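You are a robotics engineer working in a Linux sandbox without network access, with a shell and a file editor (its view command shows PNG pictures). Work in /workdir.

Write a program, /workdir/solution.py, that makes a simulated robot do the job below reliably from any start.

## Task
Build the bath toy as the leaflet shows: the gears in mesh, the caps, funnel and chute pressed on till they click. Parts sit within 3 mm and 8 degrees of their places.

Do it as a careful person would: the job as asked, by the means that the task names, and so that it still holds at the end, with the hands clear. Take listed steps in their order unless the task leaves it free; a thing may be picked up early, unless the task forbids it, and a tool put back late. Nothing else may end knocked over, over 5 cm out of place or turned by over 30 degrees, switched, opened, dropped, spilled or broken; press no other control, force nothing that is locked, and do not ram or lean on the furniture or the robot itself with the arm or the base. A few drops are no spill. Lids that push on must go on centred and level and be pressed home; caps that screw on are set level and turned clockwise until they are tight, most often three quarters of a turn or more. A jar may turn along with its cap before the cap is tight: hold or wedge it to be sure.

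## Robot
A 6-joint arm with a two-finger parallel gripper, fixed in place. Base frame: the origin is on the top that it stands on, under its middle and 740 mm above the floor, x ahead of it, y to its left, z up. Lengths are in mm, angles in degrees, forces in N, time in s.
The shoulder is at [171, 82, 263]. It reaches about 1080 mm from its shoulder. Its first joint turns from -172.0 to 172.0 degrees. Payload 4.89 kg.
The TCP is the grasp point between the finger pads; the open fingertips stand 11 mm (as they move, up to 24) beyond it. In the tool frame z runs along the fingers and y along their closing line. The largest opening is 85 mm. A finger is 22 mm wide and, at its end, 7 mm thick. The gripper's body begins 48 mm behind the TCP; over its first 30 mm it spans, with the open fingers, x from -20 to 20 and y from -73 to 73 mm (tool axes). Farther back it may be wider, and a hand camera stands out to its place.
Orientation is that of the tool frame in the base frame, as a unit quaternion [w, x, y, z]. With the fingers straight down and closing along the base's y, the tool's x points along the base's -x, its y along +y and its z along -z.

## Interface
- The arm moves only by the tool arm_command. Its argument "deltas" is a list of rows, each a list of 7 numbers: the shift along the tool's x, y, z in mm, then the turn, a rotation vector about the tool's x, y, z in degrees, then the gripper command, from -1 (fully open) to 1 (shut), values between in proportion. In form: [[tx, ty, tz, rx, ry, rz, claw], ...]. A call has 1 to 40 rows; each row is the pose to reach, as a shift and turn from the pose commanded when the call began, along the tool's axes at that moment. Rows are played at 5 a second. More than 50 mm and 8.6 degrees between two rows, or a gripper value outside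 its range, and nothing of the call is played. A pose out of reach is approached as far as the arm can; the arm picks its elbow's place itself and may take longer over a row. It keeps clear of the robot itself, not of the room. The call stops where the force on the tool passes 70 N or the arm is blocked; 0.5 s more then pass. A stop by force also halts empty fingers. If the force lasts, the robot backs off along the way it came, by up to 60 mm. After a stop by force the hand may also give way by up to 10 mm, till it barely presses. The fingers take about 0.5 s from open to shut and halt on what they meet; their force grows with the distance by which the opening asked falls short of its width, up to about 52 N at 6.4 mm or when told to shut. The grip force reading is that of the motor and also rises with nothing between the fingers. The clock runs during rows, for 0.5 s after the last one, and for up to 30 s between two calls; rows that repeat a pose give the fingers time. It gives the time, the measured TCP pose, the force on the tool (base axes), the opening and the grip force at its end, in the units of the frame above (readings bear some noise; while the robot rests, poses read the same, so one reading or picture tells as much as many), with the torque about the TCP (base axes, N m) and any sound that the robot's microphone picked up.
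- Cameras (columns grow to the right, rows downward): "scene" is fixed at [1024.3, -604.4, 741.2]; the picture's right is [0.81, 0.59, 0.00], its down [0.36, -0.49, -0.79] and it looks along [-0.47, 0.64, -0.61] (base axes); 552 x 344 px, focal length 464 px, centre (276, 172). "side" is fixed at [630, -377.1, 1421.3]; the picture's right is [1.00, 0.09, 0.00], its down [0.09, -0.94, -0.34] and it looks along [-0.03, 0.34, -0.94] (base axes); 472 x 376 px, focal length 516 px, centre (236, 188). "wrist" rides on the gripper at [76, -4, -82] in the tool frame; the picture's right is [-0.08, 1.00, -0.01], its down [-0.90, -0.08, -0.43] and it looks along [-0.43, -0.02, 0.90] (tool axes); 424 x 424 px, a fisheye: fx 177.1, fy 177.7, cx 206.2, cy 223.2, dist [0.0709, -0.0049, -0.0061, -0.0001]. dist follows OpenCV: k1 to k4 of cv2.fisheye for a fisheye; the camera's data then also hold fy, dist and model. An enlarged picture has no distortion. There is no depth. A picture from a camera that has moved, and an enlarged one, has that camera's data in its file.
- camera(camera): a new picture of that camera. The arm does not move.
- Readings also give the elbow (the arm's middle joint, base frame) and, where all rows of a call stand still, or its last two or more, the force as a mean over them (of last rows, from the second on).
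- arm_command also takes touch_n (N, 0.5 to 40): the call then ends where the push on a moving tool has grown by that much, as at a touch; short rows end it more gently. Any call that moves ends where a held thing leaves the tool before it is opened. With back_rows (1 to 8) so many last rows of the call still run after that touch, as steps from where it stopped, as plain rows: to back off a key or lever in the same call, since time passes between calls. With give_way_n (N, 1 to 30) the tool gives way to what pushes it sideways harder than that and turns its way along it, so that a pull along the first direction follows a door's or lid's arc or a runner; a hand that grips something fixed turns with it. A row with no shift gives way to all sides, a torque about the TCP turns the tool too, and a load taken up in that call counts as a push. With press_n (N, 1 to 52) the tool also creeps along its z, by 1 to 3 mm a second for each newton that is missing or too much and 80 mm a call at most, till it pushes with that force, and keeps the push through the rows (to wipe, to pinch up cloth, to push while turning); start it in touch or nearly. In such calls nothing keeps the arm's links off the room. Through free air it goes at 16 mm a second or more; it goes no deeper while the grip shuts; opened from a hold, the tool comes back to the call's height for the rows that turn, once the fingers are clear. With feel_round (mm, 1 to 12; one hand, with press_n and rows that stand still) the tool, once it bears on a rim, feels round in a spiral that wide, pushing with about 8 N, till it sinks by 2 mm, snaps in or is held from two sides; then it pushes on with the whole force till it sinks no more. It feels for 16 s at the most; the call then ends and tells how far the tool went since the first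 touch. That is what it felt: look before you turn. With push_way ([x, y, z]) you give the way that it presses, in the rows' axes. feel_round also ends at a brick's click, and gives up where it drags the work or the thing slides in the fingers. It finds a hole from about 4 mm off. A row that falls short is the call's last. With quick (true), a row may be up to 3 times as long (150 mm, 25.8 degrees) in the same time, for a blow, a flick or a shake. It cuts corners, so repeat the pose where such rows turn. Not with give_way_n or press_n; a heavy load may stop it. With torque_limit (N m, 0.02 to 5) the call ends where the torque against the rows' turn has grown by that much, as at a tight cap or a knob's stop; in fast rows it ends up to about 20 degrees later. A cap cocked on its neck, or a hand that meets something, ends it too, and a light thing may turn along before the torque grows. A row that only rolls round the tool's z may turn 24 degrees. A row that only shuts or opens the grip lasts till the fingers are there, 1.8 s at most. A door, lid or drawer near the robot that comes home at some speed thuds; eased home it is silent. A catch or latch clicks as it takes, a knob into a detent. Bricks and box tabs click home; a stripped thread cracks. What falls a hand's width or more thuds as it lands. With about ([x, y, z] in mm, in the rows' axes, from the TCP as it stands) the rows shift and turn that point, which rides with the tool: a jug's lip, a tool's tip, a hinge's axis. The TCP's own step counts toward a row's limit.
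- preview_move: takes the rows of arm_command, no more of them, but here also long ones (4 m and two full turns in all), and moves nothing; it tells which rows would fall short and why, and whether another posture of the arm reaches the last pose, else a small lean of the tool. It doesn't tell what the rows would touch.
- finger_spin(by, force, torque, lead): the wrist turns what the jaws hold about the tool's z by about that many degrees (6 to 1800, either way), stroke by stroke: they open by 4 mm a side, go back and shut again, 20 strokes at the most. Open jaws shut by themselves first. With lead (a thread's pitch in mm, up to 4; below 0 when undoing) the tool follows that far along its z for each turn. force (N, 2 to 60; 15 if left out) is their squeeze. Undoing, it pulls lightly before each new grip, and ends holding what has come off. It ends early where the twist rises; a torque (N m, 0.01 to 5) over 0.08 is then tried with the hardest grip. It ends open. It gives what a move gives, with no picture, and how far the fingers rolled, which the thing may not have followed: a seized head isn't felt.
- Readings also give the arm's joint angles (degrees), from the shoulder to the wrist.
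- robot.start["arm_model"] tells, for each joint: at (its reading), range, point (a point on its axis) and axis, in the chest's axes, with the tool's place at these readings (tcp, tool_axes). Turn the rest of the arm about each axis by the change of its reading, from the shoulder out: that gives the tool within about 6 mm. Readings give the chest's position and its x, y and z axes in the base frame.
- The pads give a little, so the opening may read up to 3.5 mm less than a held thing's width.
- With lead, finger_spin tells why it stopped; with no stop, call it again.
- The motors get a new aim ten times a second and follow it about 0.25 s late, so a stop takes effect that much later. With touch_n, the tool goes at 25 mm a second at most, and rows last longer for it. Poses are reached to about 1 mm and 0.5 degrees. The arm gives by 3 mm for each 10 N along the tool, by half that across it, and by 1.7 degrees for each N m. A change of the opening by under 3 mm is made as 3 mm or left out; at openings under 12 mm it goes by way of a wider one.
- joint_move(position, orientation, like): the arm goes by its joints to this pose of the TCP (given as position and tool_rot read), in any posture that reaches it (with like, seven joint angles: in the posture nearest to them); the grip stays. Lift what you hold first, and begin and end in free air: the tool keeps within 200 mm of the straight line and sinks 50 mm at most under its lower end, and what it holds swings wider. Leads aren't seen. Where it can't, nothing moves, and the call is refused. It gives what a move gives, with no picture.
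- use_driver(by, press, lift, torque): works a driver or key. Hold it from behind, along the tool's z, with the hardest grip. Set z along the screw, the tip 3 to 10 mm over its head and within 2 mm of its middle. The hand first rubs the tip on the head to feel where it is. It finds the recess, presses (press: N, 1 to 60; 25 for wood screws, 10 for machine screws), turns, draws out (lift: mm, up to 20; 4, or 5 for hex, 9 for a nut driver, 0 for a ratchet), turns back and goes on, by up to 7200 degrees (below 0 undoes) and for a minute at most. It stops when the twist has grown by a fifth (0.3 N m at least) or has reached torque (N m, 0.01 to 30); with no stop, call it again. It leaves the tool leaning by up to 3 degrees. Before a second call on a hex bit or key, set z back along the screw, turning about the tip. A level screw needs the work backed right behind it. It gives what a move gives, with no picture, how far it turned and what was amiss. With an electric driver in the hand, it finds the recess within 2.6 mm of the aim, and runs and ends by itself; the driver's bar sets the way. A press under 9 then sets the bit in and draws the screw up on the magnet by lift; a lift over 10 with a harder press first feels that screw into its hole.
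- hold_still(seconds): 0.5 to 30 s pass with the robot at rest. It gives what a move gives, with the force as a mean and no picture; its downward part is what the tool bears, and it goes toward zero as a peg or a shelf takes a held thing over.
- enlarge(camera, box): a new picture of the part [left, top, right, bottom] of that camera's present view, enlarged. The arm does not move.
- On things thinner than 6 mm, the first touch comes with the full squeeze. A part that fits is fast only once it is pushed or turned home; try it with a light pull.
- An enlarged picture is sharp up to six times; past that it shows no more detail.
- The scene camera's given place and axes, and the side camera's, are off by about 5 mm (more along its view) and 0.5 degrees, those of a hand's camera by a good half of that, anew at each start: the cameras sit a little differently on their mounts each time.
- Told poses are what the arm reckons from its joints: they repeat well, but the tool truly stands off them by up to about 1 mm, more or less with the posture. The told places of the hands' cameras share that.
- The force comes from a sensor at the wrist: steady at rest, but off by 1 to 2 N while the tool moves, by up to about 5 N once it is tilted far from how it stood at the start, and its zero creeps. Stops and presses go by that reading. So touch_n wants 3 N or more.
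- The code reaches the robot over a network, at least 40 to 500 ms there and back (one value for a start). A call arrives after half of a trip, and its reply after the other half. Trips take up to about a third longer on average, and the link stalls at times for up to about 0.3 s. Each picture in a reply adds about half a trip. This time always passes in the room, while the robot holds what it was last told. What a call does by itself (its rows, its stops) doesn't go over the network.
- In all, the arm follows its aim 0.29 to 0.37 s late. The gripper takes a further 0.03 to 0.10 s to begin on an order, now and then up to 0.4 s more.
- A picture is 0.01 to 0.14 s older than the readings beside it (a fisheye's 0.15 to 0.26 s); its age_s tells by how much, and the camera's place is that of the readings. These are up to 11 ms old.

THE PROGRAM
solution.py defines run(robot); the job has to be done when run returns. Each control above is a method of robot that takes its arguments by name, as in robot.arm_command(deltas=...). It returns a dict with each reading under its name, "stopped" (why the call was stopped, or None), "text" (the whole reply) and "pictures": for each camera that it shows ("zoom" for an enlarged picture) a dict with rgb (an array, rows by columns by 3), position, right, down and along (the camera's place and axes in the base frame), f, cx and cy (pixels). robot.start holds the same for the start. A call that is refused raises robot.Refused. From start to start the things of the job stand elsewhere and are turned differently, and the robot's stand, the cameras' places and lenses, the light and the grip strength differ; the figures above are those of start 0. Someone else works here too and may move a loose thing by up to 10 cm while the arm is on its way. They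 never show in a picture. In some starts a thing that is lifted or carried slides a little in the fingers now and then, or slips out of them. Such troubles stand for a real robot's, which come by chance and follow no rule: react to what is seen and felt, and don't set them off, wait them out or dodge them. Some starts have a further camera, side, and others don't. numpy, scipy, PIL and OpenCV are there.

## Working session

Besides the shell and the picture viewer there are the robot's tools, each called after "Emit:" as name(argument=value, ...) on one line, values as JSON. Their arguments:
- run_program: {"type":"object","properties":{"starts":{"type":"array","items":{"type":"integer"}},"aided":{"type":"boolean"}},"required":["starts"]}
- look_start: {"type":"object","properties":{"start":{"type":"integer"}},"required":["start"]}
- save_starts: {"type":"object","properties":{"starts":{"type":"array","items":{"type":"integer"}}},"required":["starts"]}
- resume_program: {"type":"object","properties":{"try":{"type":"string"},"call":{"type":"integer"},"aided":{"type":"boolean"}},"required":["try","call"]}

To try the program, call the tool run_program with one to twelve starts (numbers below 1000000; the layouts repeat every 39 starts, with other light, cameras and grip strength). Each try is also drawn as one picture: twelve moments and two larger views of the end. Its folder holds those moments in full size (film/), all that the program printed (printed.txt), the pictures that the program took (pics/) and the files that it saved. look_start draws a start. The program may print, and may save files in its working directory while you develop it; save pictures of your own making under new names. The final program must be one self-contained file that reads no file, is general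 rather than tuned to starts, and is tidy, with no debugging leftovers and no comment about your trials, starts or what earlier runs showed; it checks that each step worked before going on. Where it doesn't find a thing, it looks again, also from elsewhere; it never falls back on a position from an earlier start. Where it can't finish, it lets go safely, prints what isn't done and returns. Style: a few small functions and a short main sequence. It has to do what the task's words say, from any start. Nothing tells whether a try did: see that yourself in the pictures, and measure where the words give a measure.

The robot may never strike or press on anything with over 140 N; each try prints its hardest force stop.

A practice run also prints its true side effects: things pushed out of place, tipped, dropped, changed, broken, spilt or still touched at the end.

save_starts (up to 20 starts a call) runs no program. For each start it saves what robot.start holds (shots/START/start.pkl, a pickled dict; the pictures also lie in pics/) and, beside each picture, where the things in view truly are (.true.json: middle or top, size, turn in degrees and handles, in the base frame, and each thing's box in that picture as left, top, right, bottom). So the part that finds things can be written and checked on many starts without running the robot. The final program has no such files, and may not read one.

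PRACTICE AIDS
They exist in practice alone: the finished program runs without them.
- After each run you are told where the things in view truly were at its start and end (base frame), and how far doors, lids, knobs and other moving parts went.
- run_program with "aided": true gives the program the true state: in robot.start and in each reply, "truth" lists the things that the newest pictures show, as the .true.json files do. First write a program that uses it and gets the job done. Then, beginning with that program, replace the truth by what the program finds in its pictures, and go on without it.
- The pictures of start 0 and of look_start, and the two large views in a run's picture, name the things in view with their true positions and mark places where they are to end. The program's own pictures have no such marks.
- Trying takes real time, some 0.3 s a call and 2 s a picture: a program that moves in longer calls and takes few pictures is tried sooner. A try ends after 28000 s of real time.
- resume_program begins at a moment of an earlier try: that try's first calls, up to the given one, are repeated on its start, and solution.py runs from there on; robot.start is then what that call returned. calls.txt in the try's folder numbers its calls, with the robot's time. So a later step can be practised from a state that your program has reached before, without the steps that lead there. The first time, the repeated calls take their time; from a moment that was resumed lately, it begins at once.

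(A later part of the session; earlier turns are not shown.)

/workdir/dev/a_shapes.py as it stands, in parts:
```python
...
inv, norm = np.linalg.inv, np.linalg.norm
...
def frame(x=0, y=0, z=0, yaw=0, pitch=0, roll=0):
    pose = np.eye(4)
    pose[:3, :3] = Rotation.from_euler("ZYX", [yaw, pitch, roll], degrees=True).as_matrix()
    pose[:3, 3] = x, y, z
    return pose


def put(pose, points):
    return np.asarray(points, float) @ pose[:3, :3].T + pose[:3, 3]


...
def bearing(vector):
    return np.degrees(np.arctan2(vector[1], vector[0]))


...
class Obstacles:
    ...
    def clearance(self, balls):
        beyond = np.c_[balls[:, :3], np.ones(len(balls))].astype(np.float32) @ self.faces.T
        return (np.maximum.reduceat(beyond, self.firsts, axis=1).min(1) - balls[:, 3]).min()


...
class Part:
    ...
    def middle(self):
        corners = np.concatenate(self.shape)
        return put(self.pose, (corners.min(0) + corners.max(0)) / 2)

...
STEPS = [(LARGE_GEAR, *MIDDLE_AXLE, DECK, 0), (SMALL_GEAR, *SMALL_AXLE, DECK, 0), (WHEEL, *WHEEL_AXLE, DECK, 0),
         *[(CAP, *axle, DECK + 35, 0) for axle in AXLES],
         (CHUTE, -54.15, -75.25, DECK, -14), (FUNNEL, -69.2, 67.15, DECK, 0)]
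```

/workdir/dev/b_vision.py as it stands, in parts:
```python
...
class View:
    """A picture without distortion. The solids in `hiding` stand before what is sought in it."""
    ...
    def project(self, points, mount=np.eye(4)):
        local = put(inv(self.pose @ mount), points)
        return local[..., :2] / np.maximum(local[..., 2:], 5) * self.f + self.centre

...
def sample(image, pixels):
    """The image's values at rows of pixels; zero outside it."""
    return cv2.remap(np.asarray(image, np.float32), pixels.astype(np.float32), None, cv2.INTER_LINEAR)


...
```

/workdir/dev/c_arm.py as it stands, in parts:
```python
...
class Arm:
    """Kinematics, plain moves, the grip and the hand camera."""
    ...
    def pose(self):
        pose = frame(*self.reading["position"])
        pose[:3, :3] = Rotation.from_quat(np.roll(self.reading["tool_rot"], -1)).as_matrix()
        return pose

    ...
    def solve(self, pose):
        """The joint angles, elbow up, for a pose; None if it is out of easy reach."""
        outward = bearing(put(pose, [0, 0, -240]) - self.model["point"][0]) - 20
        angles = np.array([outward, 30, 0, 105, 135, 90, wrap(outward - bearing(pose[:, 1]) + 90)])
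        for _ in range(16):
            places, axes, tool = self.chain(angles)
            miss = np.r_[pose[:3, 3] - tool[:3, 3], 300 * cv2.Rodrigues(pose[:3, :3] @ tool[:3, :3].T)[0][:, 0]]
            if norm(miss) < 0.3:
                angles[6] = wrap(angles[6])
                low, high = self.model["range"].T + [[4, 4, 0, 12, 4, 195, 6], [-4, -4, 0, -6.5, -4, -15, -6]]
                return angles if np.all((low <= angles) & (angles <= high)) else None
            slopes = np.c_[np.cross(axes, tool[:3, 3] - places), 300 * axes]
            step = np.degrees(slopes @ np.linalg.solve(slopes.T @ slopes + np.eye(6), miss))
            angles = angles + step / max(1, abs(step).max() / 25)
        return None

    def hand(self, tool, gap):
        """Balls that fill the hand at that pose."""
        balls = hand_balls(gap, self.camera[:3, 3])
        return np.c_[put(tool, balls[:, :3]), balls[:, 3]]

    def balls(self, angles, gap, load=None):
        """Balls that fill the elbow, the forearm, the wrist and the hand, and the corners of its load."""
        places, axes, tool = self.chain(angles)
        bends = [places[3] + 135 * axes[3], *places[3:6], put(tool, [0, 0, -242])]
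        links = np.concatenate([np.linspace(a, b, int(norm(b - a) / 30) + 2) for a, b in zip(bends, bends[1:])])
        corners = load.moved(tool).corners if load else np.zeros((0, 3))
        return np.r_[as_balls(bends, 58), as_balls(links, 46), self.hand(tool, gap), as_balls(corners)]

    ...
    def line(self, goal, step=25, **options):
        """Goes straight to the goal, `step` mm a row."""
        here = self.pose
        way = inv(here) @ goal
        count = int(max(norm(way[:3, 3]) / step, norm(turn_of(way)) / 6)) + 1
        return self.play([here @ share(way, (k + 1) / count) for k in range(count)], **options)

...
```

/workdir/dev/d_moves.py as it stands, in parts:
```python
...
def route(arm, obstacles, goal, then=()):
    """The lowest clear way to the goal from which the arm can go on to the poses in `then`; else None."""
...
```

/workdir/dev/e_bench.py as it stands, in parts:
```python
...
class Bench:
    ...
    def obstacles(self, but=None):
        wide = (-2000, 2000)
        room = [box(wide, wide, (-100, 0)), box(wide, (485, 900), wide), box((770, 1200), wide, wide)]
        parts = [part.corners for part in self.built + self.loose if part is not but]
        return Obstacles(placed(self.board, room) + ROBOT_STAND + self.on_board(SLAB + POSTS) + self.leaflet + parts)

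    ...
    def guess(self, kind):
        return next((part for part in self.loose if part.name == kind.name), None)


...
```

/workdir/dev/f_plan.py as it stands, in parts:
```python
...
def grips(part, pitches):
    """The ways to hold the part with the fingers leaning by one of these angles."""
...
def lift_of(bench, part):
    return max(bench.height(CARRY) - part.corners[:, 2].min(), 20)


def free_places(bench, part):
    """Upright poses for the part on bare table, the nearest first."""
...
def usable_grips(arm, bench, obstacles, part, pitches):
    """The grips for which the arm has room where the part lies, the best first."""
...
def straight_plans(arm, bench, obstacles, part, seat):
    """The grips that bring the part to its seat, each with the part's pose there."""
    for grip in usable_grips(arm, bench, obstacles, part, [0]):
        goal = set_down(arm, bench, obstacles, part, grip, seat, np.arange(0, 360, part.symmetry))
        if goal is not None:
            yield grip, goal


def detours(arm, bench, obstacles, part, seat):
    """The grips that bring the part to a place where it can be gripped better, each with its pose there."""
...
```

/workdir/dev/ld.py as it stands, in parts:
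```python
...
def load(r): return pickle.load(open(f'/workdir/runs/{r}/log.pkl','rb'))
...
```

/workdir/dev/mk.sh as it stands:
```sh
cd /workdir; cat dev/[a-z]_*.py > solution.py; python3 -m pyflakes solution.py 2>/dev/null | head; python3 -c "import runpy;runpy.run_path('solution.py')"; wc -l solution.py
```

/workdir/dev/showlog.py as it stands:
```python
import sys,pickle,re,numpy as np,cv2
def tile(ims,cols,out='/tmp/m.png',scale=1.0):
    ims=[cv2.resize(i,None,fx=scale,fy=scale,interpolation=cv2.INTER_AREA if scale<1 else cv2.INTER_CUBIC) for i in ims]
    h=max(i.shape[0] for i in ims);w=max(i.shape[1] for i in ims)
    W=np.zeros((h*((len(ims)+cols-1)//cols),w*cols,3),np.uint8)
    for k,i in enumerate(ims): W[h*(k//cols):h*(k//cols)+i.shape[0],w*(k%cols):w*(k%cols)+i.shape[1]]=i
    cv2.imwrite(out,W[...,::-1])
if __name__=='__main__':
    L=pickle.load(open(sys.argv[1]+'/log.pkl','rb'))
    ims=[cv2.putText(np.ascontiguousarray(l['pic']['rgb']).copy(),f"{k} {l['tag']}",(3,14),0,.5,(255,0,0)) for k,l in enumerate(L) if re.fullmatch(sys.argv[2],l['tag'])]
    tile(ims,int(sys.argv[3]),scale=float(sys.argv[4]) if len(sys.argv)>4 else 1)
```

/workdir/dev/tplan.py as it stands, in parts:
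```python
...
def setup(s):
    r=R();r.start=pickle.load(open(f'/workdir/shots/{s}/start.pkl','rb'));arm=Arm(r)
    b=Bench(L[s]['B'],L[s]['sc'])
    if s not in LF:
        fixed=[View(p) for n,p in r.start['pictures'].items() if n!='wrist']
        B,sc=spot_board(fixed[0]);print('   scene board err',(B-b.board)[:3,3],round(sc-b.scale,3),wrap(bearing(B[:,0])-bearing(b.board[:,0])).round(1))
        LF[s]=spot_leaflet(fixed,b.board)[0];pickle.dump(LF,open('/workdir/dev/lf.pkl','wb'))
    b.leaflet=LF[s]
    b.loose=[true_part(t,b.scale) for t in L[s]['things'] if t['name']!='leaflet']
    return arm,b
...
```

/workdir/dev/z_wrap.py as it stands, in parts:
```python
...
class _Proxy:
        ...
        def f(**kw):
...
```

```bash
cd /workdir && sed -i 's/\[-4, -4, 0, -6.5, -4, -15, -6\]/[-4, -4, 0, -6, -4, -15, -6]/' dev/c_arm.py && cat > /tmp/a.py <<'E'
__name__='x'
exec(open('/workdir/dev/tplan.py').read())
arm,b=setup(27)
print(b.board[:3,3],bearing(b.board[:,0]),b.leaflet[0].round(),arm.pose[:3,3])
for p in b.loose: print(p.name,p.middle.round(),round(bearing(p.pose[:,0])))
for kind,x,y,z,yaw in STEPS[-2:]:
    p=b.guess(kind);seat=b.board@frame(*np.multiply((x,y,z),b.scale),yaw);O=b.obstacles(but=p)
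    print(kind.name,seat[:3,3],len(list(usable_grips(arm,b,O,p,[0]))),len(list(straight_plans(arm,b,O,p,seat))))
    for g in grips(p,[0]):
        t=seat@g.tool;a=arm.solve(t)
        print(g.cost,O.clearance(arm.hand(t,g.width+7)).round(1),a, None if a is None else O.clearance(arm.balls(a,30)))
E
python3 /tmp/a.py
```

```text
[ 422.24 -293.5    -9.  ] -7.37624331822782 [[223. -30.  -9.]
 [233. 114. 263.]
 [658. -60.  -9.]
 [668.  84. 263.]
 [237. 170.  -9.]
 [672. 140.  -9.]] [353.  121.2 370.8]
paddle wheel [ 455. -141.    9.] 108
large gear [ 225. -481.    9.] -146
small gear [ 680. -424.    9.] 102
cap [ 422. -465.   -0.] -11
cap [ 633. -194.   -0.] -4
cap [ 640. -260.   -0.] 72
funnel [ 132. -351.    7.] -37
chute [ 229. -186.    6.] -120
chute [ 353.96 -366.43   10.4 ] 0 0
0.0 7.9 [-66.3   26.16   0.   130.69 156.86  90.   -44.93] 8.27453899383545
4.0 7.9 [-66.67  25.9    0.   131.26 157.17  90.   -45.3 ] 8.273917198181152
4.0 7.9 [-65.94  26.42   0.   130.12 156.54  90.   -44.56] 8.275006294250488
0.0 7.9 [-66.28  26.17   0.   130.67 156.84  90.   135.09] 8.27455997467041
4.0 7.9 [-65.92  26.43   0.   130.09 156.53  90.   135.46] 8.27502155303955
4.0 7.9 [-66.65  25.91   0.   131.24 157.16  90.   134.72] 8.273943901062012
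4.0 21.8 [-66.3   23.72   0.   130.5  154.22  90.   -44.93] 22.007476806640625
8.0 19.0 [-66.67  23.44   0.   131.06 154.51  90.   -45.3 ] 19.22015380859375
8.0 19.0 [-65.94  24.     0.   129.93 153.94  90.   -44.56] 19.17584228515625
4.0 21.8 [-66.28  23.73   0.   130.47 154.21  90.   135.09] 22.007476806640625
8.0 19.0 [-65.92  24.02   0.   129.9  153.92  90.   135.46] 19.175811767578125
8.0 19.0 [-66.65  23.45   0.   131.04 154.49  90.   134.72] 19.22015380859375
funnel [ 357.57 -212.17   10.4 ] 18 18
0.0 11.0 [-56.43  19.56   0.   146.49 166.06  90.   -49.05] 7.278010368347168
4.0 11.0 [-56.95  19.34   0.   147.06 166.4   90.   -49.57] 7.2666120529174805
4.0 11.0 [-55.92  19.78   0.   145.92 165.72  90.   -48.54] 7.28903865814209
0.0 11.0 [-56.4   19.57   0.   146.47 166.04  90.   130.98] 7.278288841247559
4.0 11.0 [-55.89  19.79   0.   145.9  165.7   90.   131.49] 7.289320945739746
4.0 11.0 [-56.92  19.35   0.   147.03 166.39  90.   130.46] 7.266884803771973
4.0 20.7 [-56.42  17.27   0.   146.33 163.61  90.   -49.05] 17.02767562866211
8.0 20.7 [-56.94  17.01   0.   146.89 163.91  90.   -49.57] 17.020198822021484
8.0 20.7 [-55.92  17.53   0.   145.76 163.3   90.   -48.54] 17.034927368164062
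4.0 20.7 [-56.4   17.28   0.   146.3  163.59  90.   130.98] 17.02783966064453
8.0 20.7 [-55.89  17.55   0.   145.74 163.29  90.   131.49] 17.035091400146484
8.0 20.7 [-56.92  17.02   0.   146.86 163.89  90.   130.46] 17.020355224609375
8.0 24.0 [-56.42  16.52   0.   146.26 162.79  90.   -49.05] 20.27460479736328
12.0 24.0 [-56.94  16.24   0.   146.82 163.07  90.   -49.57] 20.26825714111328
12.0 24.0 [-55.92  16.79   0.   145.7  162.5   90.   -48.54] 20.280765533447266
8.0 24.0 [-56.4   16.53   0.   146.23 162.77  90.   130.98] 20.274734497070312
12.0 24.0 [-55.89  16.8    0.   145.67 162.48  90.   131.49] 20.280899047851562
12.0 24.0 [-56.92  16.26   0.   146.8  163.06  90.   130.46] 20.26837921142578
```

View /workdir/shots/27/pics/000_scene.png

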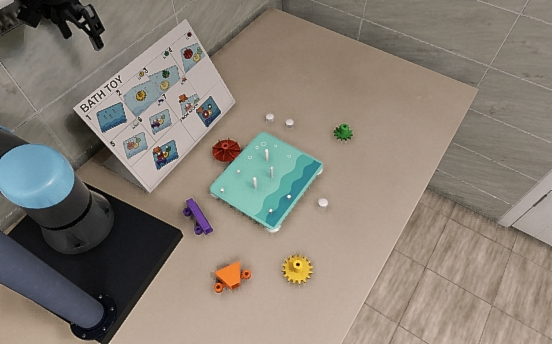

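```bash
cd /workdir && cat > /tmp/a.py <<'E'
__name__='x'
exec(open('/workdir/dev/tplan.py').read())
arm,b=setup(27)
b.loose=b.loose[-2:]
for kind,x,y,z,yaw in STEPS[-2:]:
    p=b.guess(kind);seat=b.board@frame(*np.multiply((x,y,z),b.scale),yaw);O=b.obstacles(but=p)
    U=list(usable_grips(arm,b,O,p,range(-60,61,12)))
    print(kind.name,len(U),[f[:2,3].round() for f in free_places(b,p)])
    for g,goal in islice(detours(arm,b,O,p,seat),8):
        t=frame(z=lift_of(b,p))@p.pose@g.tool;a=arm.solve(t)
        print(g.cost,goal[:3,3],a,b.obstacles().clearance(arm.balls(a,85)),route(arm,b.obstacles(),t) is not None)
    for g in list(grips(p,[0]))[:6:3]:
        t=p.pose@g.tool;a=arm.solve(t);B=arm.balls(a,30) if a is not None else arm.hand(t,30)
        k=np.argmin([O.clearance(x[None]) for x in B])
        print(g.cost,O.clearance(arm.hand(t,g.width+13)).round(1),a,B[k],O.clearance(B))
E
python3 /tmp/a.py
```

```text
chute 240 [array([ 238., -471.]), array([  40., -446.]), array([ 153., -501.]), array([ 114., -496.]), array([  74., -490.]), array([ 312., -521.])]
8.0 [ 237.88 -471.31   -9.  ] [ -92.27   -9.24    0.    149.81  119.07   79.1  -154.35] 27.781341552734375 False
12.0 [ 237.88 -471.31   -9.  ] [ -92.27  -12.21    0.    148.55  114.84   79.1  -154.35] 30.380355834960938 False
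8.0 [ 237.88 -471.31   -9.  ] [-92.26  -9.28   0.   149.82 119.04  79.09  25.66] 27.781341552734375 False
12.0 [ 237.88 -471.31   -9.  ] [ -91.88   -9.67    0.    150.15  119.04   78.95 -153.97] 29.0 False
12.0 [ 237.88 -471.31   -9.  ] [-92.26 -12.25   0.   148.56 114.81  79.09  25.66] 30.380279541015625 False
12.0 [ 237.88 -471.31   -9.  ] [-91.86  -9.71   0.   150.16 119.02  78.95  26.04] 28.999954223632812 False
16.0 [ 237.88 -471.31   -9.  ] [ -91.88  -12.67    0.    148.88  114.78   78.95 -153.97] 31.815200805664062 False
16.0 [ 237.88 -471.31   -9.  ] [-91.86 -12.71   0.   148.89 114.75  78.95  26.04] 31.815200805664062 False
0.0 8.4 None [ 246.73 -205.26    2.78    3.5 ] 8.275078773498535
0.0 8.4 None [ 222.19 -173.77    2.78    3.5 ] 8.275078773498535
funnel 556 [array([ 169., -382.]), array([  84., -411.]), array([  45., -406.]), array([ 119., -456.]), array([ 159., -461.]), array([ 198., -466.])]
0.0 [ 168.82 -381.7    -9.  ] [-100.41    2.2     0.    144.28  146.49   90.    -63.41] 51.771339416503906 False
0.0 [ 168.82 -381.7    -9.  ] [-100.37    2.22    0.    144.26  146.49   90.    116.63] 51.89598083496094 False
4.0 [ 168.82 -381.7    -9.  ] [-109.15   -0.93    0.    150.25  153.06   78.59  -71.78] 15.372352600097656 False
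4.0 [ 168.82 -381.7    -9.  ] [-101.03    1.79    0.    144.72  146.52   90.    -64.03] 49.33790588378906 False
4.0 [ 168.82 -381.7    -9.  ] [-99.8    2.62   0.   143.83 146.46  90.   -62.8 ] 54.24128723144531 False
4.0 [ 168.82 -381.7    -9.  ] [-93.2    6.11   0.   137.74 137.11  99.95 -55.61] 72.49134826660156 False
4.0 [ 168.82 -381.7    -9.  ] [-100.41    0.36    0.    143.71  144.07   90.    -63.41] 51.07911682128906 False
4.0 [ 168.82 -381.7    -9.  ] [-93.17   6.13   0.   137.72 137.11  99.95 124.42] 72.49146270751953 False
0.0 12.4 [-100.41   24.02    0.    147.19  171.22   90.    -63.41] [ 126.86 -370.29    1.93    3.5 ] 7.425867080688477
0.0 12.4 [-100.37   24.03    0.    147.17  171.2    90.    116.63] [ 126.86 -370.29    1.93    3.5 ] 7.4258575439453125
```

```bash
cd /workdir && sh dev/mk.sh
```

```text
1218 solution.py
```

Emit:
run_program(starts=[0,3,8,35,27,20], aided=true)

```text
start 0: the program ran to its end; ended at 699 s after 792 calls; force stops 0; side effects: none; picture: runs/013_start0/film.png
truly, at the start (base frame, mm): paddle wheel middle [960.0, 80.0, 17.0], turned 166.0 degrees; large gear middle [724.0, 70.0, 17.0], turned 147.0 degrees; small gear middle [434.0, -98.0, 17.0], turned 122.0 degrees; hub cap middle [235.0, 299.0, 8.0], turned -19.0 degrees; hub cap middle [880.0, 45.0, 8.0], turned 155.0 degrees; hub cap middle [867.0, 170.0, 8.0], turned 54.0 degrees; toy funnel middle [339.0, 229.0, 15.0], turned -44.0 degrees; water chute middle [186.0, 48.0, 14.0], turned -107.0 degrees
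truly, at the end (base frame, mm): paddle wheel middle [545.0, 135.0, 35.0], turned 166.0 degrees; large gear middle [590.0, 108.0, 35.0], turned 147.0 degrees; small gear middle [637.0, 140.0, 35.0], turned 167.0 degrees; hub cap middle [590.0, 108.0, 61.0], turned -59.0 degrees; hub cap middle [637.0, 141.0, 61.0], turned 166.0 degrees; hub cap middle [545.0, 135.0, 61.0], turned 53.0 degrees; toy funnel middle [339.0, 229.0, 15.0], turned -44.0 degrees; water chute middle [186.0, 48.0, 14.0], turned -107.0 degrees
Trying again: the paddle wheel has moved
Trying again: the chute can't be gripped where it lies
Trying again: the chute can't be gripped where it lies
Trying again: the chute can't be gripped where it lies
Trying again: the chute can't be gripped where it lies
Trying again: the chute can't be gripped where it lies
Trying again: the chute can't be gripped where it lies
Trying again: the chute can't be gripped where it lies
Trying again: the chute can't be gripped where it lies
Not done: chute, funnel (the chute could not be fitted). cpu 32

start 3: the program ran to its end; ended at 765 s after 682 calls; force stops 0; side effects: none; picture: runs/013_start3/film.png
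truly, at the start (base frame, mm): paddle wheel middle [333.0, -205.0, 10.0], turned 42.0 degrees; large gear middle [726.0, -225.0, 10.0], turned -3.0 degrees; small gear middle [785.0, -344.0, 10.0], turned 68.0 degrees; hub cap middle [571.0, -24.0, 1.0], turned -135.0 degrees; hub cap middle [799.0, -177.0, 1.0], turned -115.0 degrees; hub cap middle [796.0, -285.0, 1.0], turned 13.0 degrees; toy funnel middle [585.0, -302.0, 8.0], turned -166.0 degrees; water chute middle [339.0, -105.0, 7.0], turned 176.0 degrees; leaflet middle [487.0, 177.0, 135.0], turned -1.0 degrees
truly, at the end (base frame, mm): paddle wheel middle [496.0, -140.0, 27.0], turned 42.0 degrees; large gear middle [543.0, -158.0, 27.0], turned -2.0 degrees; small gear middle [581.0, -120.0, 27.0], turned 88.0 degrees; hub cap middle [543.0, -157.0, 51.0], turned -151.0 degrees; hub cap middle [496.0, -140.0, 51.0], turned -116.0 degrees; hub cap middle [580.0, -120.0, 51.0], turned 25.0 degrees; toy funnel middle [585.0, -302.0, 8.0], turned -166.0 degrees; water chute middle [491.0, -204.0, 25.0], turned -3.0 degrees; leaflet middle [487.0, 177.0, 135.0], turned -1.0 degrees
Trying again: there is no room to press the chute
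Trying again: there is no room to press the chute
Trying again: there is no room to press the chute
Trying again: there is no room to press the chute
Trying again: there is no room to press the chute
Trying again: there is no room to press the chute
Trying again: there is no room to press the chute
Trying again: there is no room to press the chute
Not done: chute, funnel (the chute could not be fitted). cpu 19

start 8: the program ran to its end; ended at 586 s after 493 calls; force stops 0; side effects: none; picture: runs/013_start8/film.png
truly, at the start (base frame, mm): paddle wheel middle [307.0, -152.0, 15.0], turned 38.0 degrees; large gear middle [641.0, -154.0, 15.0], turned 146.0 degrees; small gear middle [775.0, -404.0, 15.0], turned 174.0 degrees; hub cap middle [500.0, -162.0, 5.0], turned -108.0 degrees; hub cap middle [278.0, -291.0, 5.0], turned -125.0 degrees; hub cap middle [208.0, -95.0, 5.0], turned -153.0 degrees; toy funnel middle [200.0, -423.0, 13.0], turned -145.0 degrees; water chute middle [775.0, -561.0, 11.0], turned -13.0 degrees
truly, at the end (base frame, mm): paddle wheel middle [488.0, -322.0, 34.0], turned 33.0 degrees; large gear middle [438.0, -294.0, 34.0], turned 123.0 degrees; small gear middle [388.0, -330.0, 34.0], turned 168.0 degrees; hub cap middle [389.0, -330.0, 62.0], turned -131.0 degrees; hub cap middle [487.0, -322.0, 62.0], turned -112.0 degrees; hub cap middle [438.0, -294.0, 62.0], turned -161.0 degrees; toy funnel middle [495.0, -399.0, 32.0], turned 168.0 degrees; water chute middle [505.0, -251.0, 31.0], turned 168.0 degrees; leaflet middle [425.0, -663.0, 134.0], turned 165.0 degrees
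Trying again: the fingers missed the cap
Trying again: the fingers missed the funnel
The bath toy is built. cpu 13

start 35: the program ran to its end; ended at 768 s after 663 calls; force stops 0; side effects: none; picture: runs/013_start35/film.png
truly, at the start (base frame, mm): paddle wheel middle [18.0, 423.0, 11.0], turned 144.0 degrees; large gear middle [260.0, 625.0, 11.0], turned -64.0 degrees; small gear middle [115.0, 880.0, 11.0], turned -83.0 degrees; hub cap middle [293.0, 298.0, 1.0], turned 135.0 degrees; hub cap middle [72.0, 797.0, 1.0], turned 142.0 degrees; hub cap middle [12.0, 838.0, 1.0], turned -79.0 degrees; toy funnel middle [320.0, 458.0, 9.0], turned -82.0 degrees; water chute middle [122.0, 463.0, 8.0], turned 6.0 degrees
truly, at the end (base frame, mm): paddle wheel middle [117.0, 559.0, 29.0], turned 145.0 degrees; large gear middle [121.0, 612.0, 29.0], turned -53.0 degrees; small gear middle [70.0, 641.0, 29.0], turned -76.0 degrees; hub cap middle [70.0, 640.0, 56.0], turned 170.0 degrees; hub cap middle [121.0, 612.0, 56.0], turned 137.0 degrees; hub cap middle [59.0, 527.0, 20.0], turned -68.0 degrees; toy funnel middle [320.0, 458.0, 9.0], turned -82.0 degrees; water chute middle [185.0, 572.0, 27.0], turned 103.0 degrees; leaflet middle [-192.0, 503.0, 131.0], turned 106.0 degrees
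Trying again: there is no room to press the chute
Trying again: there is no room to press the chute
Trying again: there is no room to press the chute
Trying again: there is no room to press the chute
Trying again: there is no room to press the chute
Trying again: there is no room to press the chute
Trying again: the chute could not be lifted
Trying again: there is no room to press the chute
Not done: chute, funnel (the chute could not be fitted). cpu 25

start 27: the program ran to its end; ended at 5 s after 3 calls; force stops 0; side effects: none; picture: runs/013_start27/film.png
truly, at the start (base frame, mm): paddle wheel middle [455.0, -141.0, 9.0], turned 108.0 degrees; large gear middle [225.0, -481.0, 9.0], turned -146.0 degrees; small gear middle [680.0, -424.0, 9.0], turned 102.0 degrees; hub cap middle [422.0, -465.0, 0.0], turned -11.0 degrees; hub cap middle [633.0, -194.0, 0.0], turned -4.0 degrees; hub cap middle [640.0, -260.0, 0.0], turned 72.0 degrees; toy funnel middle [132.0, -351.0, 7.0], turned -37.0 degrees; water chute middle [230.0, -189.0, 6.0], turned -106.0 degrees; leaflet middle [450.0, 49.0, 120.0], turned -5.0 degrees
truly, at the end (base frame, mm): paddle wheel middle [455.0, -141.0, 9.0], turned 108.0 degrees; large gear middle [225.0, -481.0, 9.0], turned -146.0 degrees; small gear middle [680.0, -424.0, 9.0], turned 102.0 degrees; hub cap middle [422.0, -465.0, 0.0], turned -11.0 degrees; hub cap middle [633.0, -194.0, 0.0], turned -4.0 degrees; hub cap middle [640.0, -260.0, 0.0], turned 72.0 degrees; toy funnel middle [132.0, -351.0, 7.0], turned -37.0 degrees; water chute middle [230.0, -189.0, 6.0], turned -106.0 degrees; leaflet middle [450.0, 49.0, 120.0], turned -5.0 degrees
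Not done: large gear, small gear, paddle wheel, cap, cap, cap, chute, funnel (stopped in row 4: the arm was blocked (upper arm on something outside);  cpu 1

start 20: the program ran to its end; ended at 1026 s after 733 calls; force stops 0; side effects: none; picture: runs/013_start20/film.png
truly, at the start (base frame, mm): paddle wheel middle [499.0, -416.0, 14.0], turned -53.0 degrees; large gear middle [201.0, -320.0, 14.0], turned 122.0 degrees; small gear middle [94.0, -286.0, 14.0], turned -5.0 degrees; hub cap middle [433.0, -494.0, 5.0], turned -161.0 degrees; hub cap middle [102.0, -395.0, 5.0], turned 19.0 degrees; hub cap middle [-37.0, -312.0, 5.0], turned -132.0 degrees; toy funnel middle [552.0, -601.0, 12.0], turned 136.0 degrees; water chute middle [422.0, -728.0, 11.0], turned -135.0 degrees; leaflet middle [163.0, -656.0, 121.0], turned 142.0 degrees
truly, at the end (base frame, mm): paddle wheel middle [342.0, -448.0, 33.0], turned -61.0 degrees; large gear middle [307.0, -407.0, 33.0], turned 126.0 degrees; small gear middle [251.0, -422.0, 33.0], turned -2.0 degrees; hub cap middle [251.0, -422.0, 59.0], turned -173.0 degrees; hub cap middle [341.0, -448.0, 59.0], turned 43.0 degrees; hub cap middle [307.0, -407.0, 59.0], turned -78.0 degrees; toy funnel middle [552.0, -601.0, 12.0], turned 136.0 degrees; water chute middle [380.0, -391.0, 31.0], turned 147.0 degrees; leaflet middle [163.0, -656.0, 121.0], turned 142.0 degrees
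Trying again: there is no room to press the chute
Trying again: there is no room to press the chute
Trying again: there is no room to press the chute
Trying again: there is no room to press the chute
Trying again: there is no room to press the chute
Trying again: there is no room to press the chute
Trying again: there is no room to press the chute
Trying again: there is no room to press the chute
Not done: chute, funnel (the chute could not be fitted). cpu 21
```

```bash
cd /workdir && cat runs/013_start27/trace.txt | cut -c1-400; python3 - <<'E'
exec(open('/workdir/dev/ld.py').read())
D=load('013_start27');print(D['start']['joint angles'],D['start']['elbow'],D['start']['position'])
for c in D['log']: print(c['name'],c['r']['text'][:900]);print(np.array(c['kw']['deltas'])[:6])
E
for s in 0 3 8 35 20; do echo == $s; grep -e TRUTH -e 'in hand' runs/013_start$s/trace.txt | awk '/TRUTH/{n=0} n++<3' | paste - - - | cut -c1-200 | head -9; done
```

```text
    #2 t2.4 play<follow<go_look n16  p[377.6, 97.1, 373.5] f[0.0, 0.2, 0.4] g85.1 stopped in row 4: the arm was blocked (upper arm on something outside) {'the upper arm leant on something, up to 52 N': '', 'hardest press of base, trunk or arm so far': '43 N', 'stops so far': 1}
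Not done: large gear, small gear, paddle wheel, cap, cap, cap, chute, funnel (stopped in row 4: the arm was blocked (upper arm on something outside); the commanded pose is now the measured one).
    #3 t5.0 play<line<rise n3  p[377.6, 97.4, 413.6] f[0.1, 0.0, -0.5] g85.1  {'the upper arm leant on something, up to 23 N': '', 'hardest press of base, trunk or arm so far': '43 N', 'stops so far': 1}
[-2.7, -28.7, 0.0, 122.1, 93.3, 90.0, -2.8] [-144.2, 17.2, 635.9] [353.0, 121.2, 370.8]
preview_move every row is in reach
[[  -0.14   -0.18    0.23   -0.01    0.11    0.01   -1.  ]
 [ -21.99  -20.44   -1.94   -0.01    0.1     2.52   -1.  ]
 [ -42.63  -43.     -3.48   -0.02    0.09    5.03   -1.  ]
 [ -61.81  -67.79   -4.38   -0.02    0.08    7.53   -1.  ]
 [ -79.31  -94.72   -4.63   -0.02    0.07   10.04   -1.  ]
 [ -94.91 -123.67   -4.22   -0.02    0.07   12.55   -1.  ]]
arm_command t: 2.4
position: [377.6, 97.1, 373.5]
tool_rot: [0.001, 0.023, 1.0, -0.001]
wrist_force: [0.0, 0.2, 0.4]
wrist_torque: [-0.04, 0.01, 0.01]
finger_gap: 85.1
grasp_force: 0.1
joint angles: [-6.7, -26.2, 0.0, 120.4, 94.3, 90.1, -4.2]
elbow: [-125.0, 29.0, 645.1]
joints allow a turn about the tool's z of: [180.0, -170.0]
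the upper arm leant on something, up to 52 N
chest position: [-0.1, 0.0, 262.9]
chest axes: [[1.0, 0.0, -0.0001], [0.0, 1.0, 0.0004], [0.0001, -0.0004, 1.0]]
hardest press of base, trunk or arm so far: 43 N
stops so far: 1
stopped in row 4: the arm was blocked (upper arm on something outside); the commanded pose is now the measured one
[[  -0.14   -0.18    0.23   -0.01    0.11    0.01   -1.  ]
 [ -21.99  -20.44   -1.94   -0.01    0.1     2.52   -1.  ]
 [ -42.63  -43.     -3.48   -0.02    0.09    5.03   -1.  ]
 [ -61.81  -67.79   -4.38   -0.02    0.08    7.53   -1.  ]
 [ -79.31  -94.72   -4.63   -0.02    0.07   10.04   -1.  ]
 [ -94.91 -123.67   -4.22   -0.02    0.07   12.55   -1.  ]]
arm_command t: 5.0
position: [377.6, 97.4, 413.6]
tool_rot: [0.001, 0.023, 1.0, -0.002]
wrist_force: [0.1, 0.0, -0.5]
wrist_torque: [-0.01, 0.03, -0.01]
finger_gap: 85.1
grasp_force: 0.1
joint angles: [-6.6, -26.3, 0.0, 114.6, 88.4, 90.2, -4.0]
elbow: [-126.2, 29.1, 644.0]
joints allow a turn about the tool's z of: [170.0, -170.0]
the upper arm leant on something, up to 23 N
chest position: [-0.1, 0.1, 262.9]
chest axes: [[1.0, 0.0, 0.0], [0.0, 1.0, 0.0], [0.0, 0.0, 1.0]]
hardest press of base, trunk or arm so far: 43 N
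stops so far: 1
[[ -0.03  -0.03 -13.33   0.    -0.     0.    -1.  ]
 [ -0.05  -0.05 -26.67   0.    -0.     0.    -1.  ]
 [ -0.08  -0.08 -40.     0.    -0.     0.    -1.  ]]
== 0
  TRUTH large gear d[-0.2  1.1  0.1] tilt 0	  in hand 0.99 [-0.4  0.6  0. ] [ 0. -0.  0.]	  in hand 0.99 [-0.3  0.6 -0.1] [-0.  -0.5  0. ]
  TRUTH small gear d[-0.5  0.6 -0.2] tilt 0	  in hand 0.93 [ 0.   0.4 -0. ] [-0.   0.   0.7]	  in hand 0.95 [ 0.6  0.4 -0.4] [-0.  -2.   0.7]
  TRUTH paddle wheel d[-0.2  0.2  0.7] tilt 1	  in hand 0.92 [-0.3  0.4  0. ] [-0.   0.   0.8]	  in hand 0.94 [-0.5  0.4  0. ] [0.  0.8 0.6]
  TRUTH hub cap d[ 0.2 -1.  -0.1] tilt 0	  in hand 0.88 [-0.6 -0.7 -0. ] [-0.   0.   0.2]	  in hand 1.0 [ 0.3 -0.8 -1.1] [-0.   0.   0.2]
  TRUTH hub cap d[0.1 1.1 0.3] tilt 0	  in hand 0.99 [ 0.1  0.4 -0. ] [0.  0.  0.3]	  in hand 0.97 [ 0.5  0.3 -0.5] [ 0.  -0.   0.3]
  TRUTH hub cap d[-0.6  0.2 -0.2] tilt 0	  in hand 0.96 [ 0.3 -0.1 -0. ] [-0.   0.  -0.1]	  in hand 0.95 [ 0.5 -0.2 -0.3] [-0.   0.  -0.1]
== 3
  TRUTH large gear d[-0.   0.5  0.6] tilt 0	  in hand 1.0 [-0.3  0.2  0. ] [0.  0.  0.1]	  in hand 1.0 [-0.4  0.2  0.4] [-0.  -0.2  0.1]
  TRUTH small gear d[-0.  -0.  -0.2] tilt 0	  in hand 0.93 [-0.3  0.2  0. ] [ 0.  0. -1.]	  in hand 0.93 [ 0.2  0.2 -0.1] [ 0.  -2.2 -1. ]
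  TRUTH paddle wheel d[-0.4  0.4  1.3] tilt 0	  in hand 0.92 [-0.   0.5  0. ] [ 0.  -0.  -0.9]	  in hand 0.94 [-0.2  0.5  0.5] [-0.   0.1 -0.7]
  TRUTH hub cap d[ 0.3 -1.   0.3] tilt 0	  in hand 0.86 [ 0.  -0.3  0. ] [ 0. -0.  0.]	  in hand 0.83 [ 0.6 -0.3 -0.7] [-0. -0.  0.]
  TRUTH hub cap d[0.6 0.2 0.4] tilt 0	  in hand 0.86 [-0.   0.5  0. ] [ 0.  -0.  -0.1]	  in hand 0.84 [ 0.3  0.4 -0.5] [ 0.  -0.  -0.1]
  TRUTH hub cap d[-0.1 -0.1  0.8] tilt 0	  in hand 0.89 [-0.   0.4  0. ] [-0.  -0.  -0.1]	  in hand 0.87 [ 0.5  0.3 -0.7] [-0.  -0.  -0.1]
  TRUTH water chute d[ 1.3 -2.4 -0.3] tilt 1	  in hand 0.93 [-0.8  0.1  0. ] [-0.   0.  -0.4]	  in hand 0.96 [-0.8  0.1 -0.5] [-0.   0.6 -0.4]
  TRUTH water chute d[ 2.  -2.5 -0. ] tilt 0	  in hand 1.0 [ 0.1  0.2 -0. ] [-0.   0.   0.1]	  in hand 1.0 [ 0.   0.2 -0.2] [0.  0.6 0. ]
  TRUTH water chute d[ 1.2 -1.2  0.1] tilt 0	  in hand 0.99 [-0.6  0.9 -0. ] [-0.  -0.  -0.3]	  in hand 1.0 [-0.7  0.9 -0.2] [-0.   0.7 -0.4]
== 8
  TRUTH large gear d[-0.1 -0.2  1.2] tilt 0	  in hand 0.9 [0.1 0.1 0. ] [-0.  0.  0.]	  in hand 0.98 [-0.3  0.1  1.2] [-0.  -0.7 -0. ]
  TRUTH small gear d[-0.1 -0.8  0.4] tilt 0	  in hand 0.8 [-0.6 -0.6  0. ] [ 0.   0.  -0.1]	  in hand 0.97 [-0.1 -0.5  0.1] [ 0.  -3.2 -0.2]
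  TRUTH paddle wheel d[-0.2 -0.4  0.7] tilt 0	  in hand 0.97 [ 0.  -0.2  0. ] [-0.  0. -0.]	  in hand 0.97 [-0.2 -0.2  0.6] [-0.   0.1  0.1]
  TRUTH hub cap d[-0.4 -0.5 -0.1] tilt 0	  in hand 0.99 [ 0.2 -0.3  0. ] [ 0.   0.  -0.7]	  in hand 0.97 [ 0.6 -0.4 -0.5] [ 0.   0.  -0.7]
  TRUTH hub cap d[-0.1 -0.2  0.3] tilt 0	  in hand 0.87 [-0.2 -0.4  0. ] [-0.  -0.   0.2]	  in hand 0.87 [ 0.6 -0.5 -0.9] [-0.  -0.   0.2]
  TRUTH hub cap d[ 0.2 -0.5  0.4] tilt 1	  in hand 0.96 [ 0.4 -0.7  0. ] [ 0.   0.  -0.7]	  in hand 0.96 [ 0.5 -0.7 -0.1] [-0.   0.  -0.7]
  TRUTH water chute d[-2.7  3.2  0.2] tilt 1	  in hand 0.93 [-0.6 -0.   0. ] [-0.  -0.   0.6]	  in hand 0.91 [-0.5 -0.  -0.3] [0.  0.5 0.8]
  TRUTH toy funnel d[-0.2  0.7  0.9] tilt 0	  in hand 0.91 [ 0.2  1.  -0. ] [ 0.   0.  -0.7]	  in hand 0.95 [-0.4  0.7  1. ] [-0.   0.3 -0.3]
== 35
  TRUTH large gear d[-0.8 -0.   0.9] tilt 0	  in hand 0.91 [-0.  -0.2  0. ] [ 0.  -0.  -0.3]	  in hand 0.99 [-0.4 -0.2  0.9] [ 0.  -0.5 -0.3]
  TRUTH small gear d[-0.2 -0.6  0.3] tilt 0	  in hand 0.82 [-0.  -0.5  0. ] [-0.  0.  0.]	  in hand 0.97 [ 0.7 -0.5 -0. ] [-0.  -3.2 -0. ]
  TRUTH paddle wheel d[-0.3  0.2  1.5] tilt 0	  in hand 0.91 [ 0.2 -0.3 -0. ] [-0.  -0.  -0.7]	  in hand 0.92 [-0.1 -0.3  0.4] [-0.   0.4 -0.7]
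  TRUTH hub cap d[0.2 0.4 0.7] tilt 1	  in hand 0.91 [-0.1  0.2 -0. ] [0.  0.  0.1]	  in hand 0.96 [ 0.1  0.2 -0.3] [-0.   0.   0.1]
  TRUTH hub cap d[-0.9  0.1  1.3] tilt 0	  in hand 0.93 [-0.2  0.2  0. ] [-0.  -0.  -0.7]	  in hand 0.91 [ 0.   0.2 -0.3] [ 0.  -0.  -0.7]
  TRUTH hub cap d[-0.4  1.   0.5] tilt 0	  in hand 0.94 [-0.3  0.7  0. ] [0.  0.  0.5]	  in hand 0.95 [ 0.4  0.8 -0.8] [0.  0.  0.5]
  TRUTH water chute d[ 1.8 -3.1  0.5] tilt 0	  in hand 0.97 [ 0.3 -0.6  0. ] [-0.  -0.   0.2]	  in hand 0.96 [ 0.2 -0.7 -0.4] [0.  0.6 0.2]
  TRUTH water chute d[ 1.  -2.6  1. ] tilt 0	  in hand 0.96 [-0.3  0.  -0. ] [-0.   0.   0.1]	  in hand 0.97 [-0.6  0.   0.5] [0.  0.4 0.2]
  TRUTH water chute d[ 0.6 -2.1  1.2] tilt 0	  in hand 0.94 [-0.2 -0.1  0. ] [-0.   0.  -0.3]	  in hand 0.98 [-0.6 -0.1  0.2] [-0.   1.  -0.4]
== 20
  TRUTH large gear d[ 0.5 -0.2  0.9] tilt 0	  in hand 0.89 [ 0.6  0.6 -0. ] [0.  0.  0.1]	  in hand 0.99 [0.4 0.6 1. ] [-0.  -1.2  0. ]
  TRUTH small gear d[-0.1  0.2  0.1] tilt 0	  in hand 0.81 [ 0.   0.3 -0. ] [ 0.   0.  -0.2]	  in hand 0.9 [-0.2  0.3  0.8] [ 0.  -1.2 -0.1]
  TRUTH paddle wheel d[-0.7 -0.9  0.8] tilt 0	  in hand 0.87 [-0.4 -0.2  0. ] [-0.  0. -1.]	  in hand 0.95 [-0.7 -0.2  0.7] [-0.   0.6 -0.6]
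  TRUTH hub cap d[ 0.6 -0.5  0.5] tilt 1	  in hand 0.98 [-0. -0.  0.] [-0.  -0.   0.5]	  in hand 0.98 [-0.1 -0.   0.1] [-0.  -0.   0.5]
  TRUTH hub cap d[-0.2 -0.2 -0.5] tilt 0	  in hand 0.68 [-0.8  0.3  0. ] [-0.   0.  -0.3]	  in hand 0.93 [ 0.6  0.1 -1.4] [-0.  -0.  -0.3]
  TRUTH hub cap d[ 0.2 -0.2 -0.5] tilt 0	  in hand 1.0 [ 0.1 -0.5  0. ] [0.  0.  0.1]	  in hand 0.99 [ 0.2 -0.5 -0.2] [0.  0.  0.1]
  TRUTH water chute d[-2.2  3.2  0.1] tilt 1	  in hand 0.85 [ 0.1  0.  -0. ] [0.  0.  0.8]	  in hand 0.86 [-0.2 -0.3  0.6] [0.  0.2 1.1]
  TRUTH water chute d[-1.3  2.9 -0.2] tilt 1	  in hand 0.98 [-0.2 -0.1  0. ] [ 0.  -0.  -0.3]	  in hand 0.98 [-0.5 -0.2  0.1] [-0.   0.8 -0.2]
  TRUTH water chute d[-2.7  2.7  0.7] tilt 0	  in hand 0.97 [-0.4  0.   0. ] [ 0.  -0.  -0.5]	  in hand 0.98 [-0.7 -0.   0.4] [-0.   0.2 -0.4]
```

View /workdir/runs/013_start27/film.png

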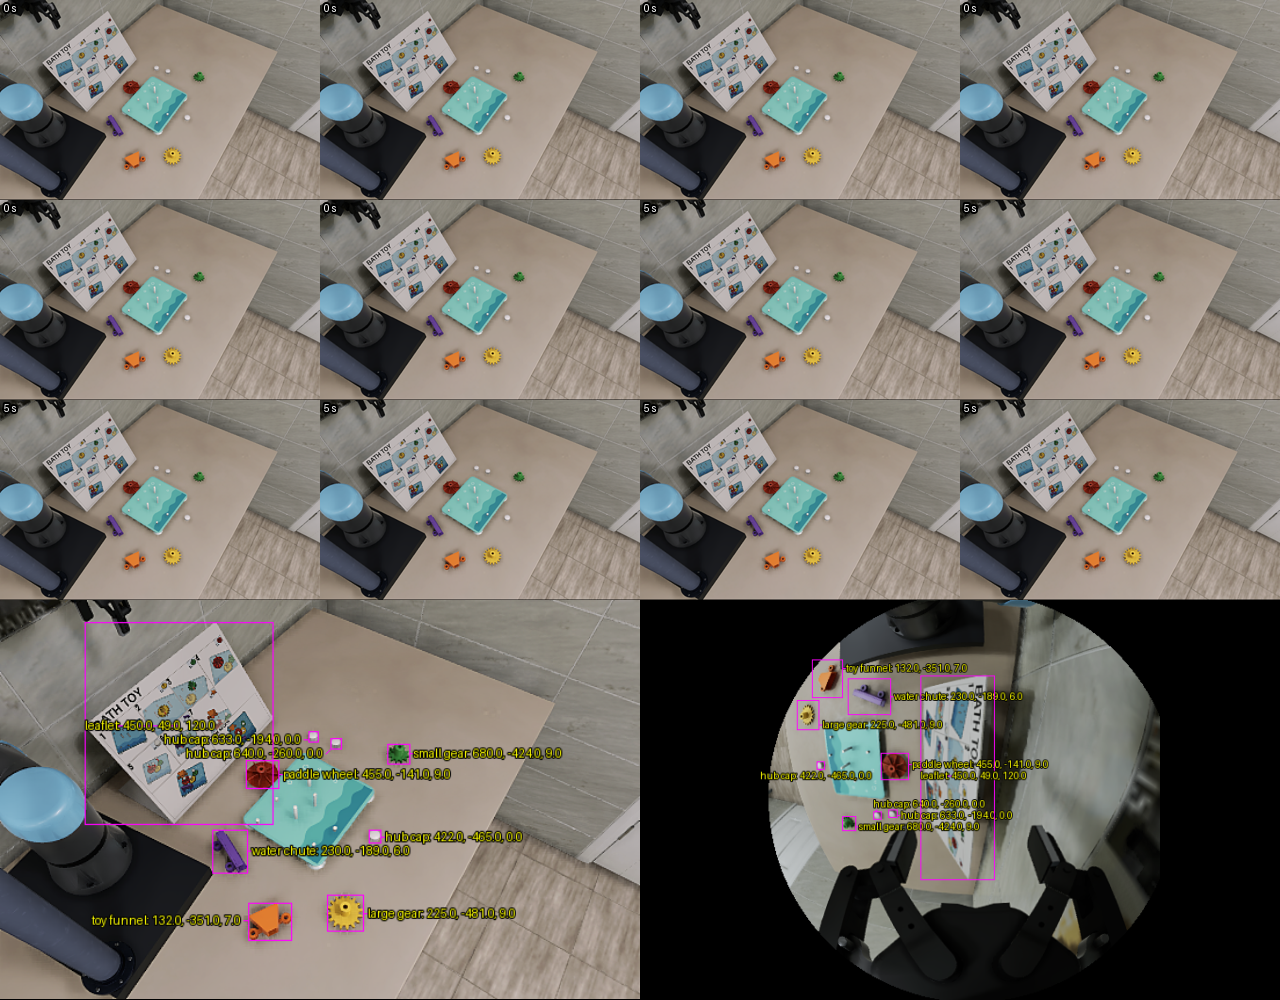

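```bash
cd /workdir && cat > /tmp/a.py <<'E'
__name__='x'
exec(open('/workdir/dev/tplan.py').read())
ims=[]
for s in range(39):
    arm,b=setup(s);p=arm.robot.start['pictures']['scene'];v=View(p)
    xs,ys=np.meshgrid(np.arange(-900,1000,7),np.arange(750,-550,-7))
    P=put(b.board,np.stack([xs,ys,0*xs],-1));im=np.ascontiguousarray(sample(p['rgb'],v.project(P)).astype(np.uint8))
    def px(q): return (int((q[0]+900)/7),int((750-q[1])/7))
    cv2.line(im,px((-900,485)),px((1000,485)),(255,0,0));cv2.line(im,px((770,-500)),px((770,700)),(255,0,0))
    I=inv(b.board);o=put(I,[0,0,0]);cv2.line(im,px(o),px(put(I,[200,0,0])),(0,255,0))
    for q in arm.balls(np.array(arm.reading['joint angles']),85)[:5]: cv2.circle(im,px(put(I,q[:3])),8,(0,0,255))
    cv2.putText(im,f'{s} {bearing(b.board[:,0]):.0f}',(3,14),0,.5,(255,255,0));ims.append(im)
tile(ims,7,scale=1)
E
python3 /tmp/a.py
```

```text
(no output)
```

View /tmp/m.png

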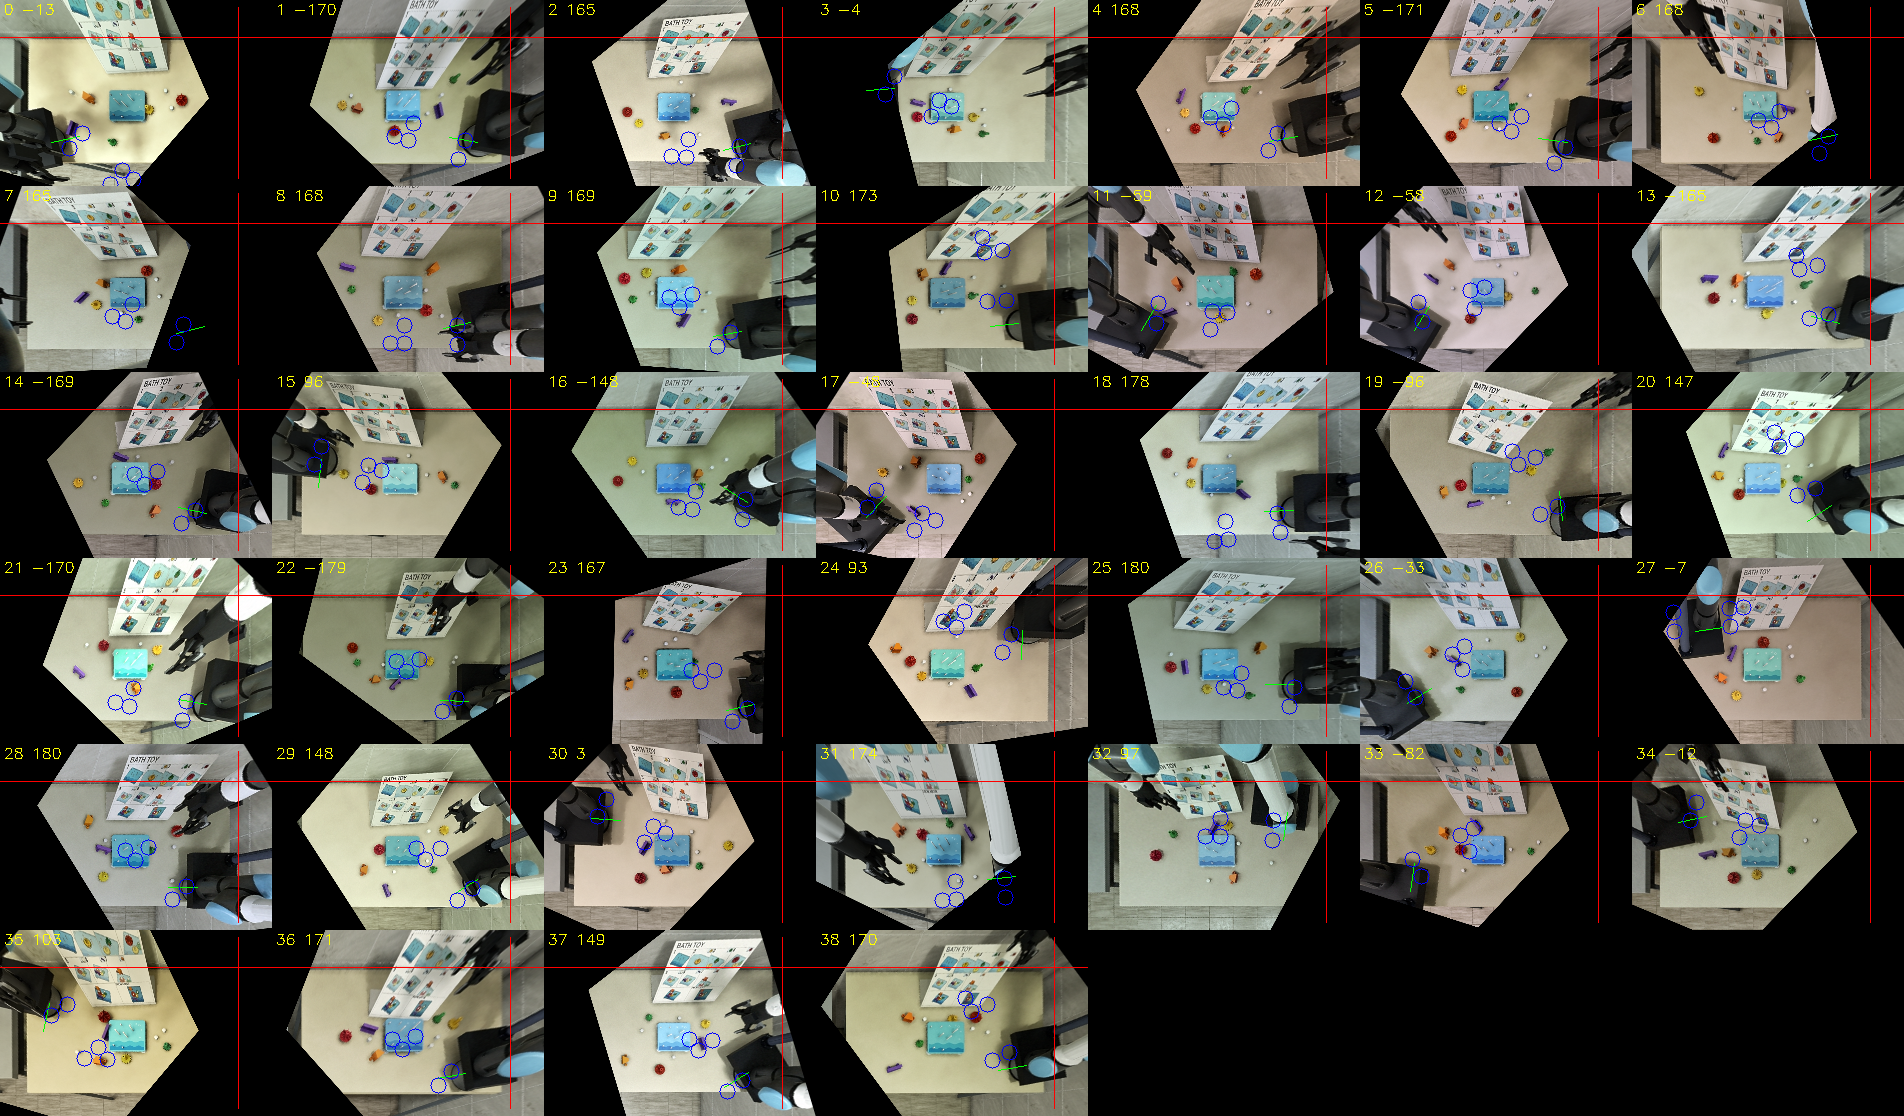

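```bash
cd /workdir && ls shots/27/pics; cat dev/a_shapes.py dev/b_vision.py dev/c_arm.py > solution.py; cat >> solution.py <<'E'
def run(robot):
    arm=Arm(robot)
    p=arm.pose
    arm.line(frame(40,-8,0)@p)
    p=arm.pose
    w=frame(*put(p,[0,0,-242]))
    for a in (50,85):
        arm.line(w@frame(pitch=-a)@inv(w)@p)
        print(arm.reading['text'][-300:])
        robot.camera(camera='wrist')
    robot.camera(camera='scene')
E
```

```text
000_scene.json
000_scene.png
000_scene.true.json
000_side.json
000_side.png
000_side.true.json
000_wrist.json
000_wrist.png
000_wrist.true.json
```

Emit:
save_starts(starts=[66,105,144,183])

```text
shots/66: start.pkl, pics/000_scene.true.json, pics/000_wrist.true.json, pics/000_side.true.json
shots/105: start.pkl, pics/000_scene.true.json, pics/000_wrist.true.json, pics/000_side.true.json
shots/144: start.pkl, pics/000_scene.true.json, pics/000_wrist.true.json, pics/000_side.true.json
shots/183: start.pkl, pics/000_scene.true.json, pics/000_wrist.true.json, pics/000_side.true.json
```

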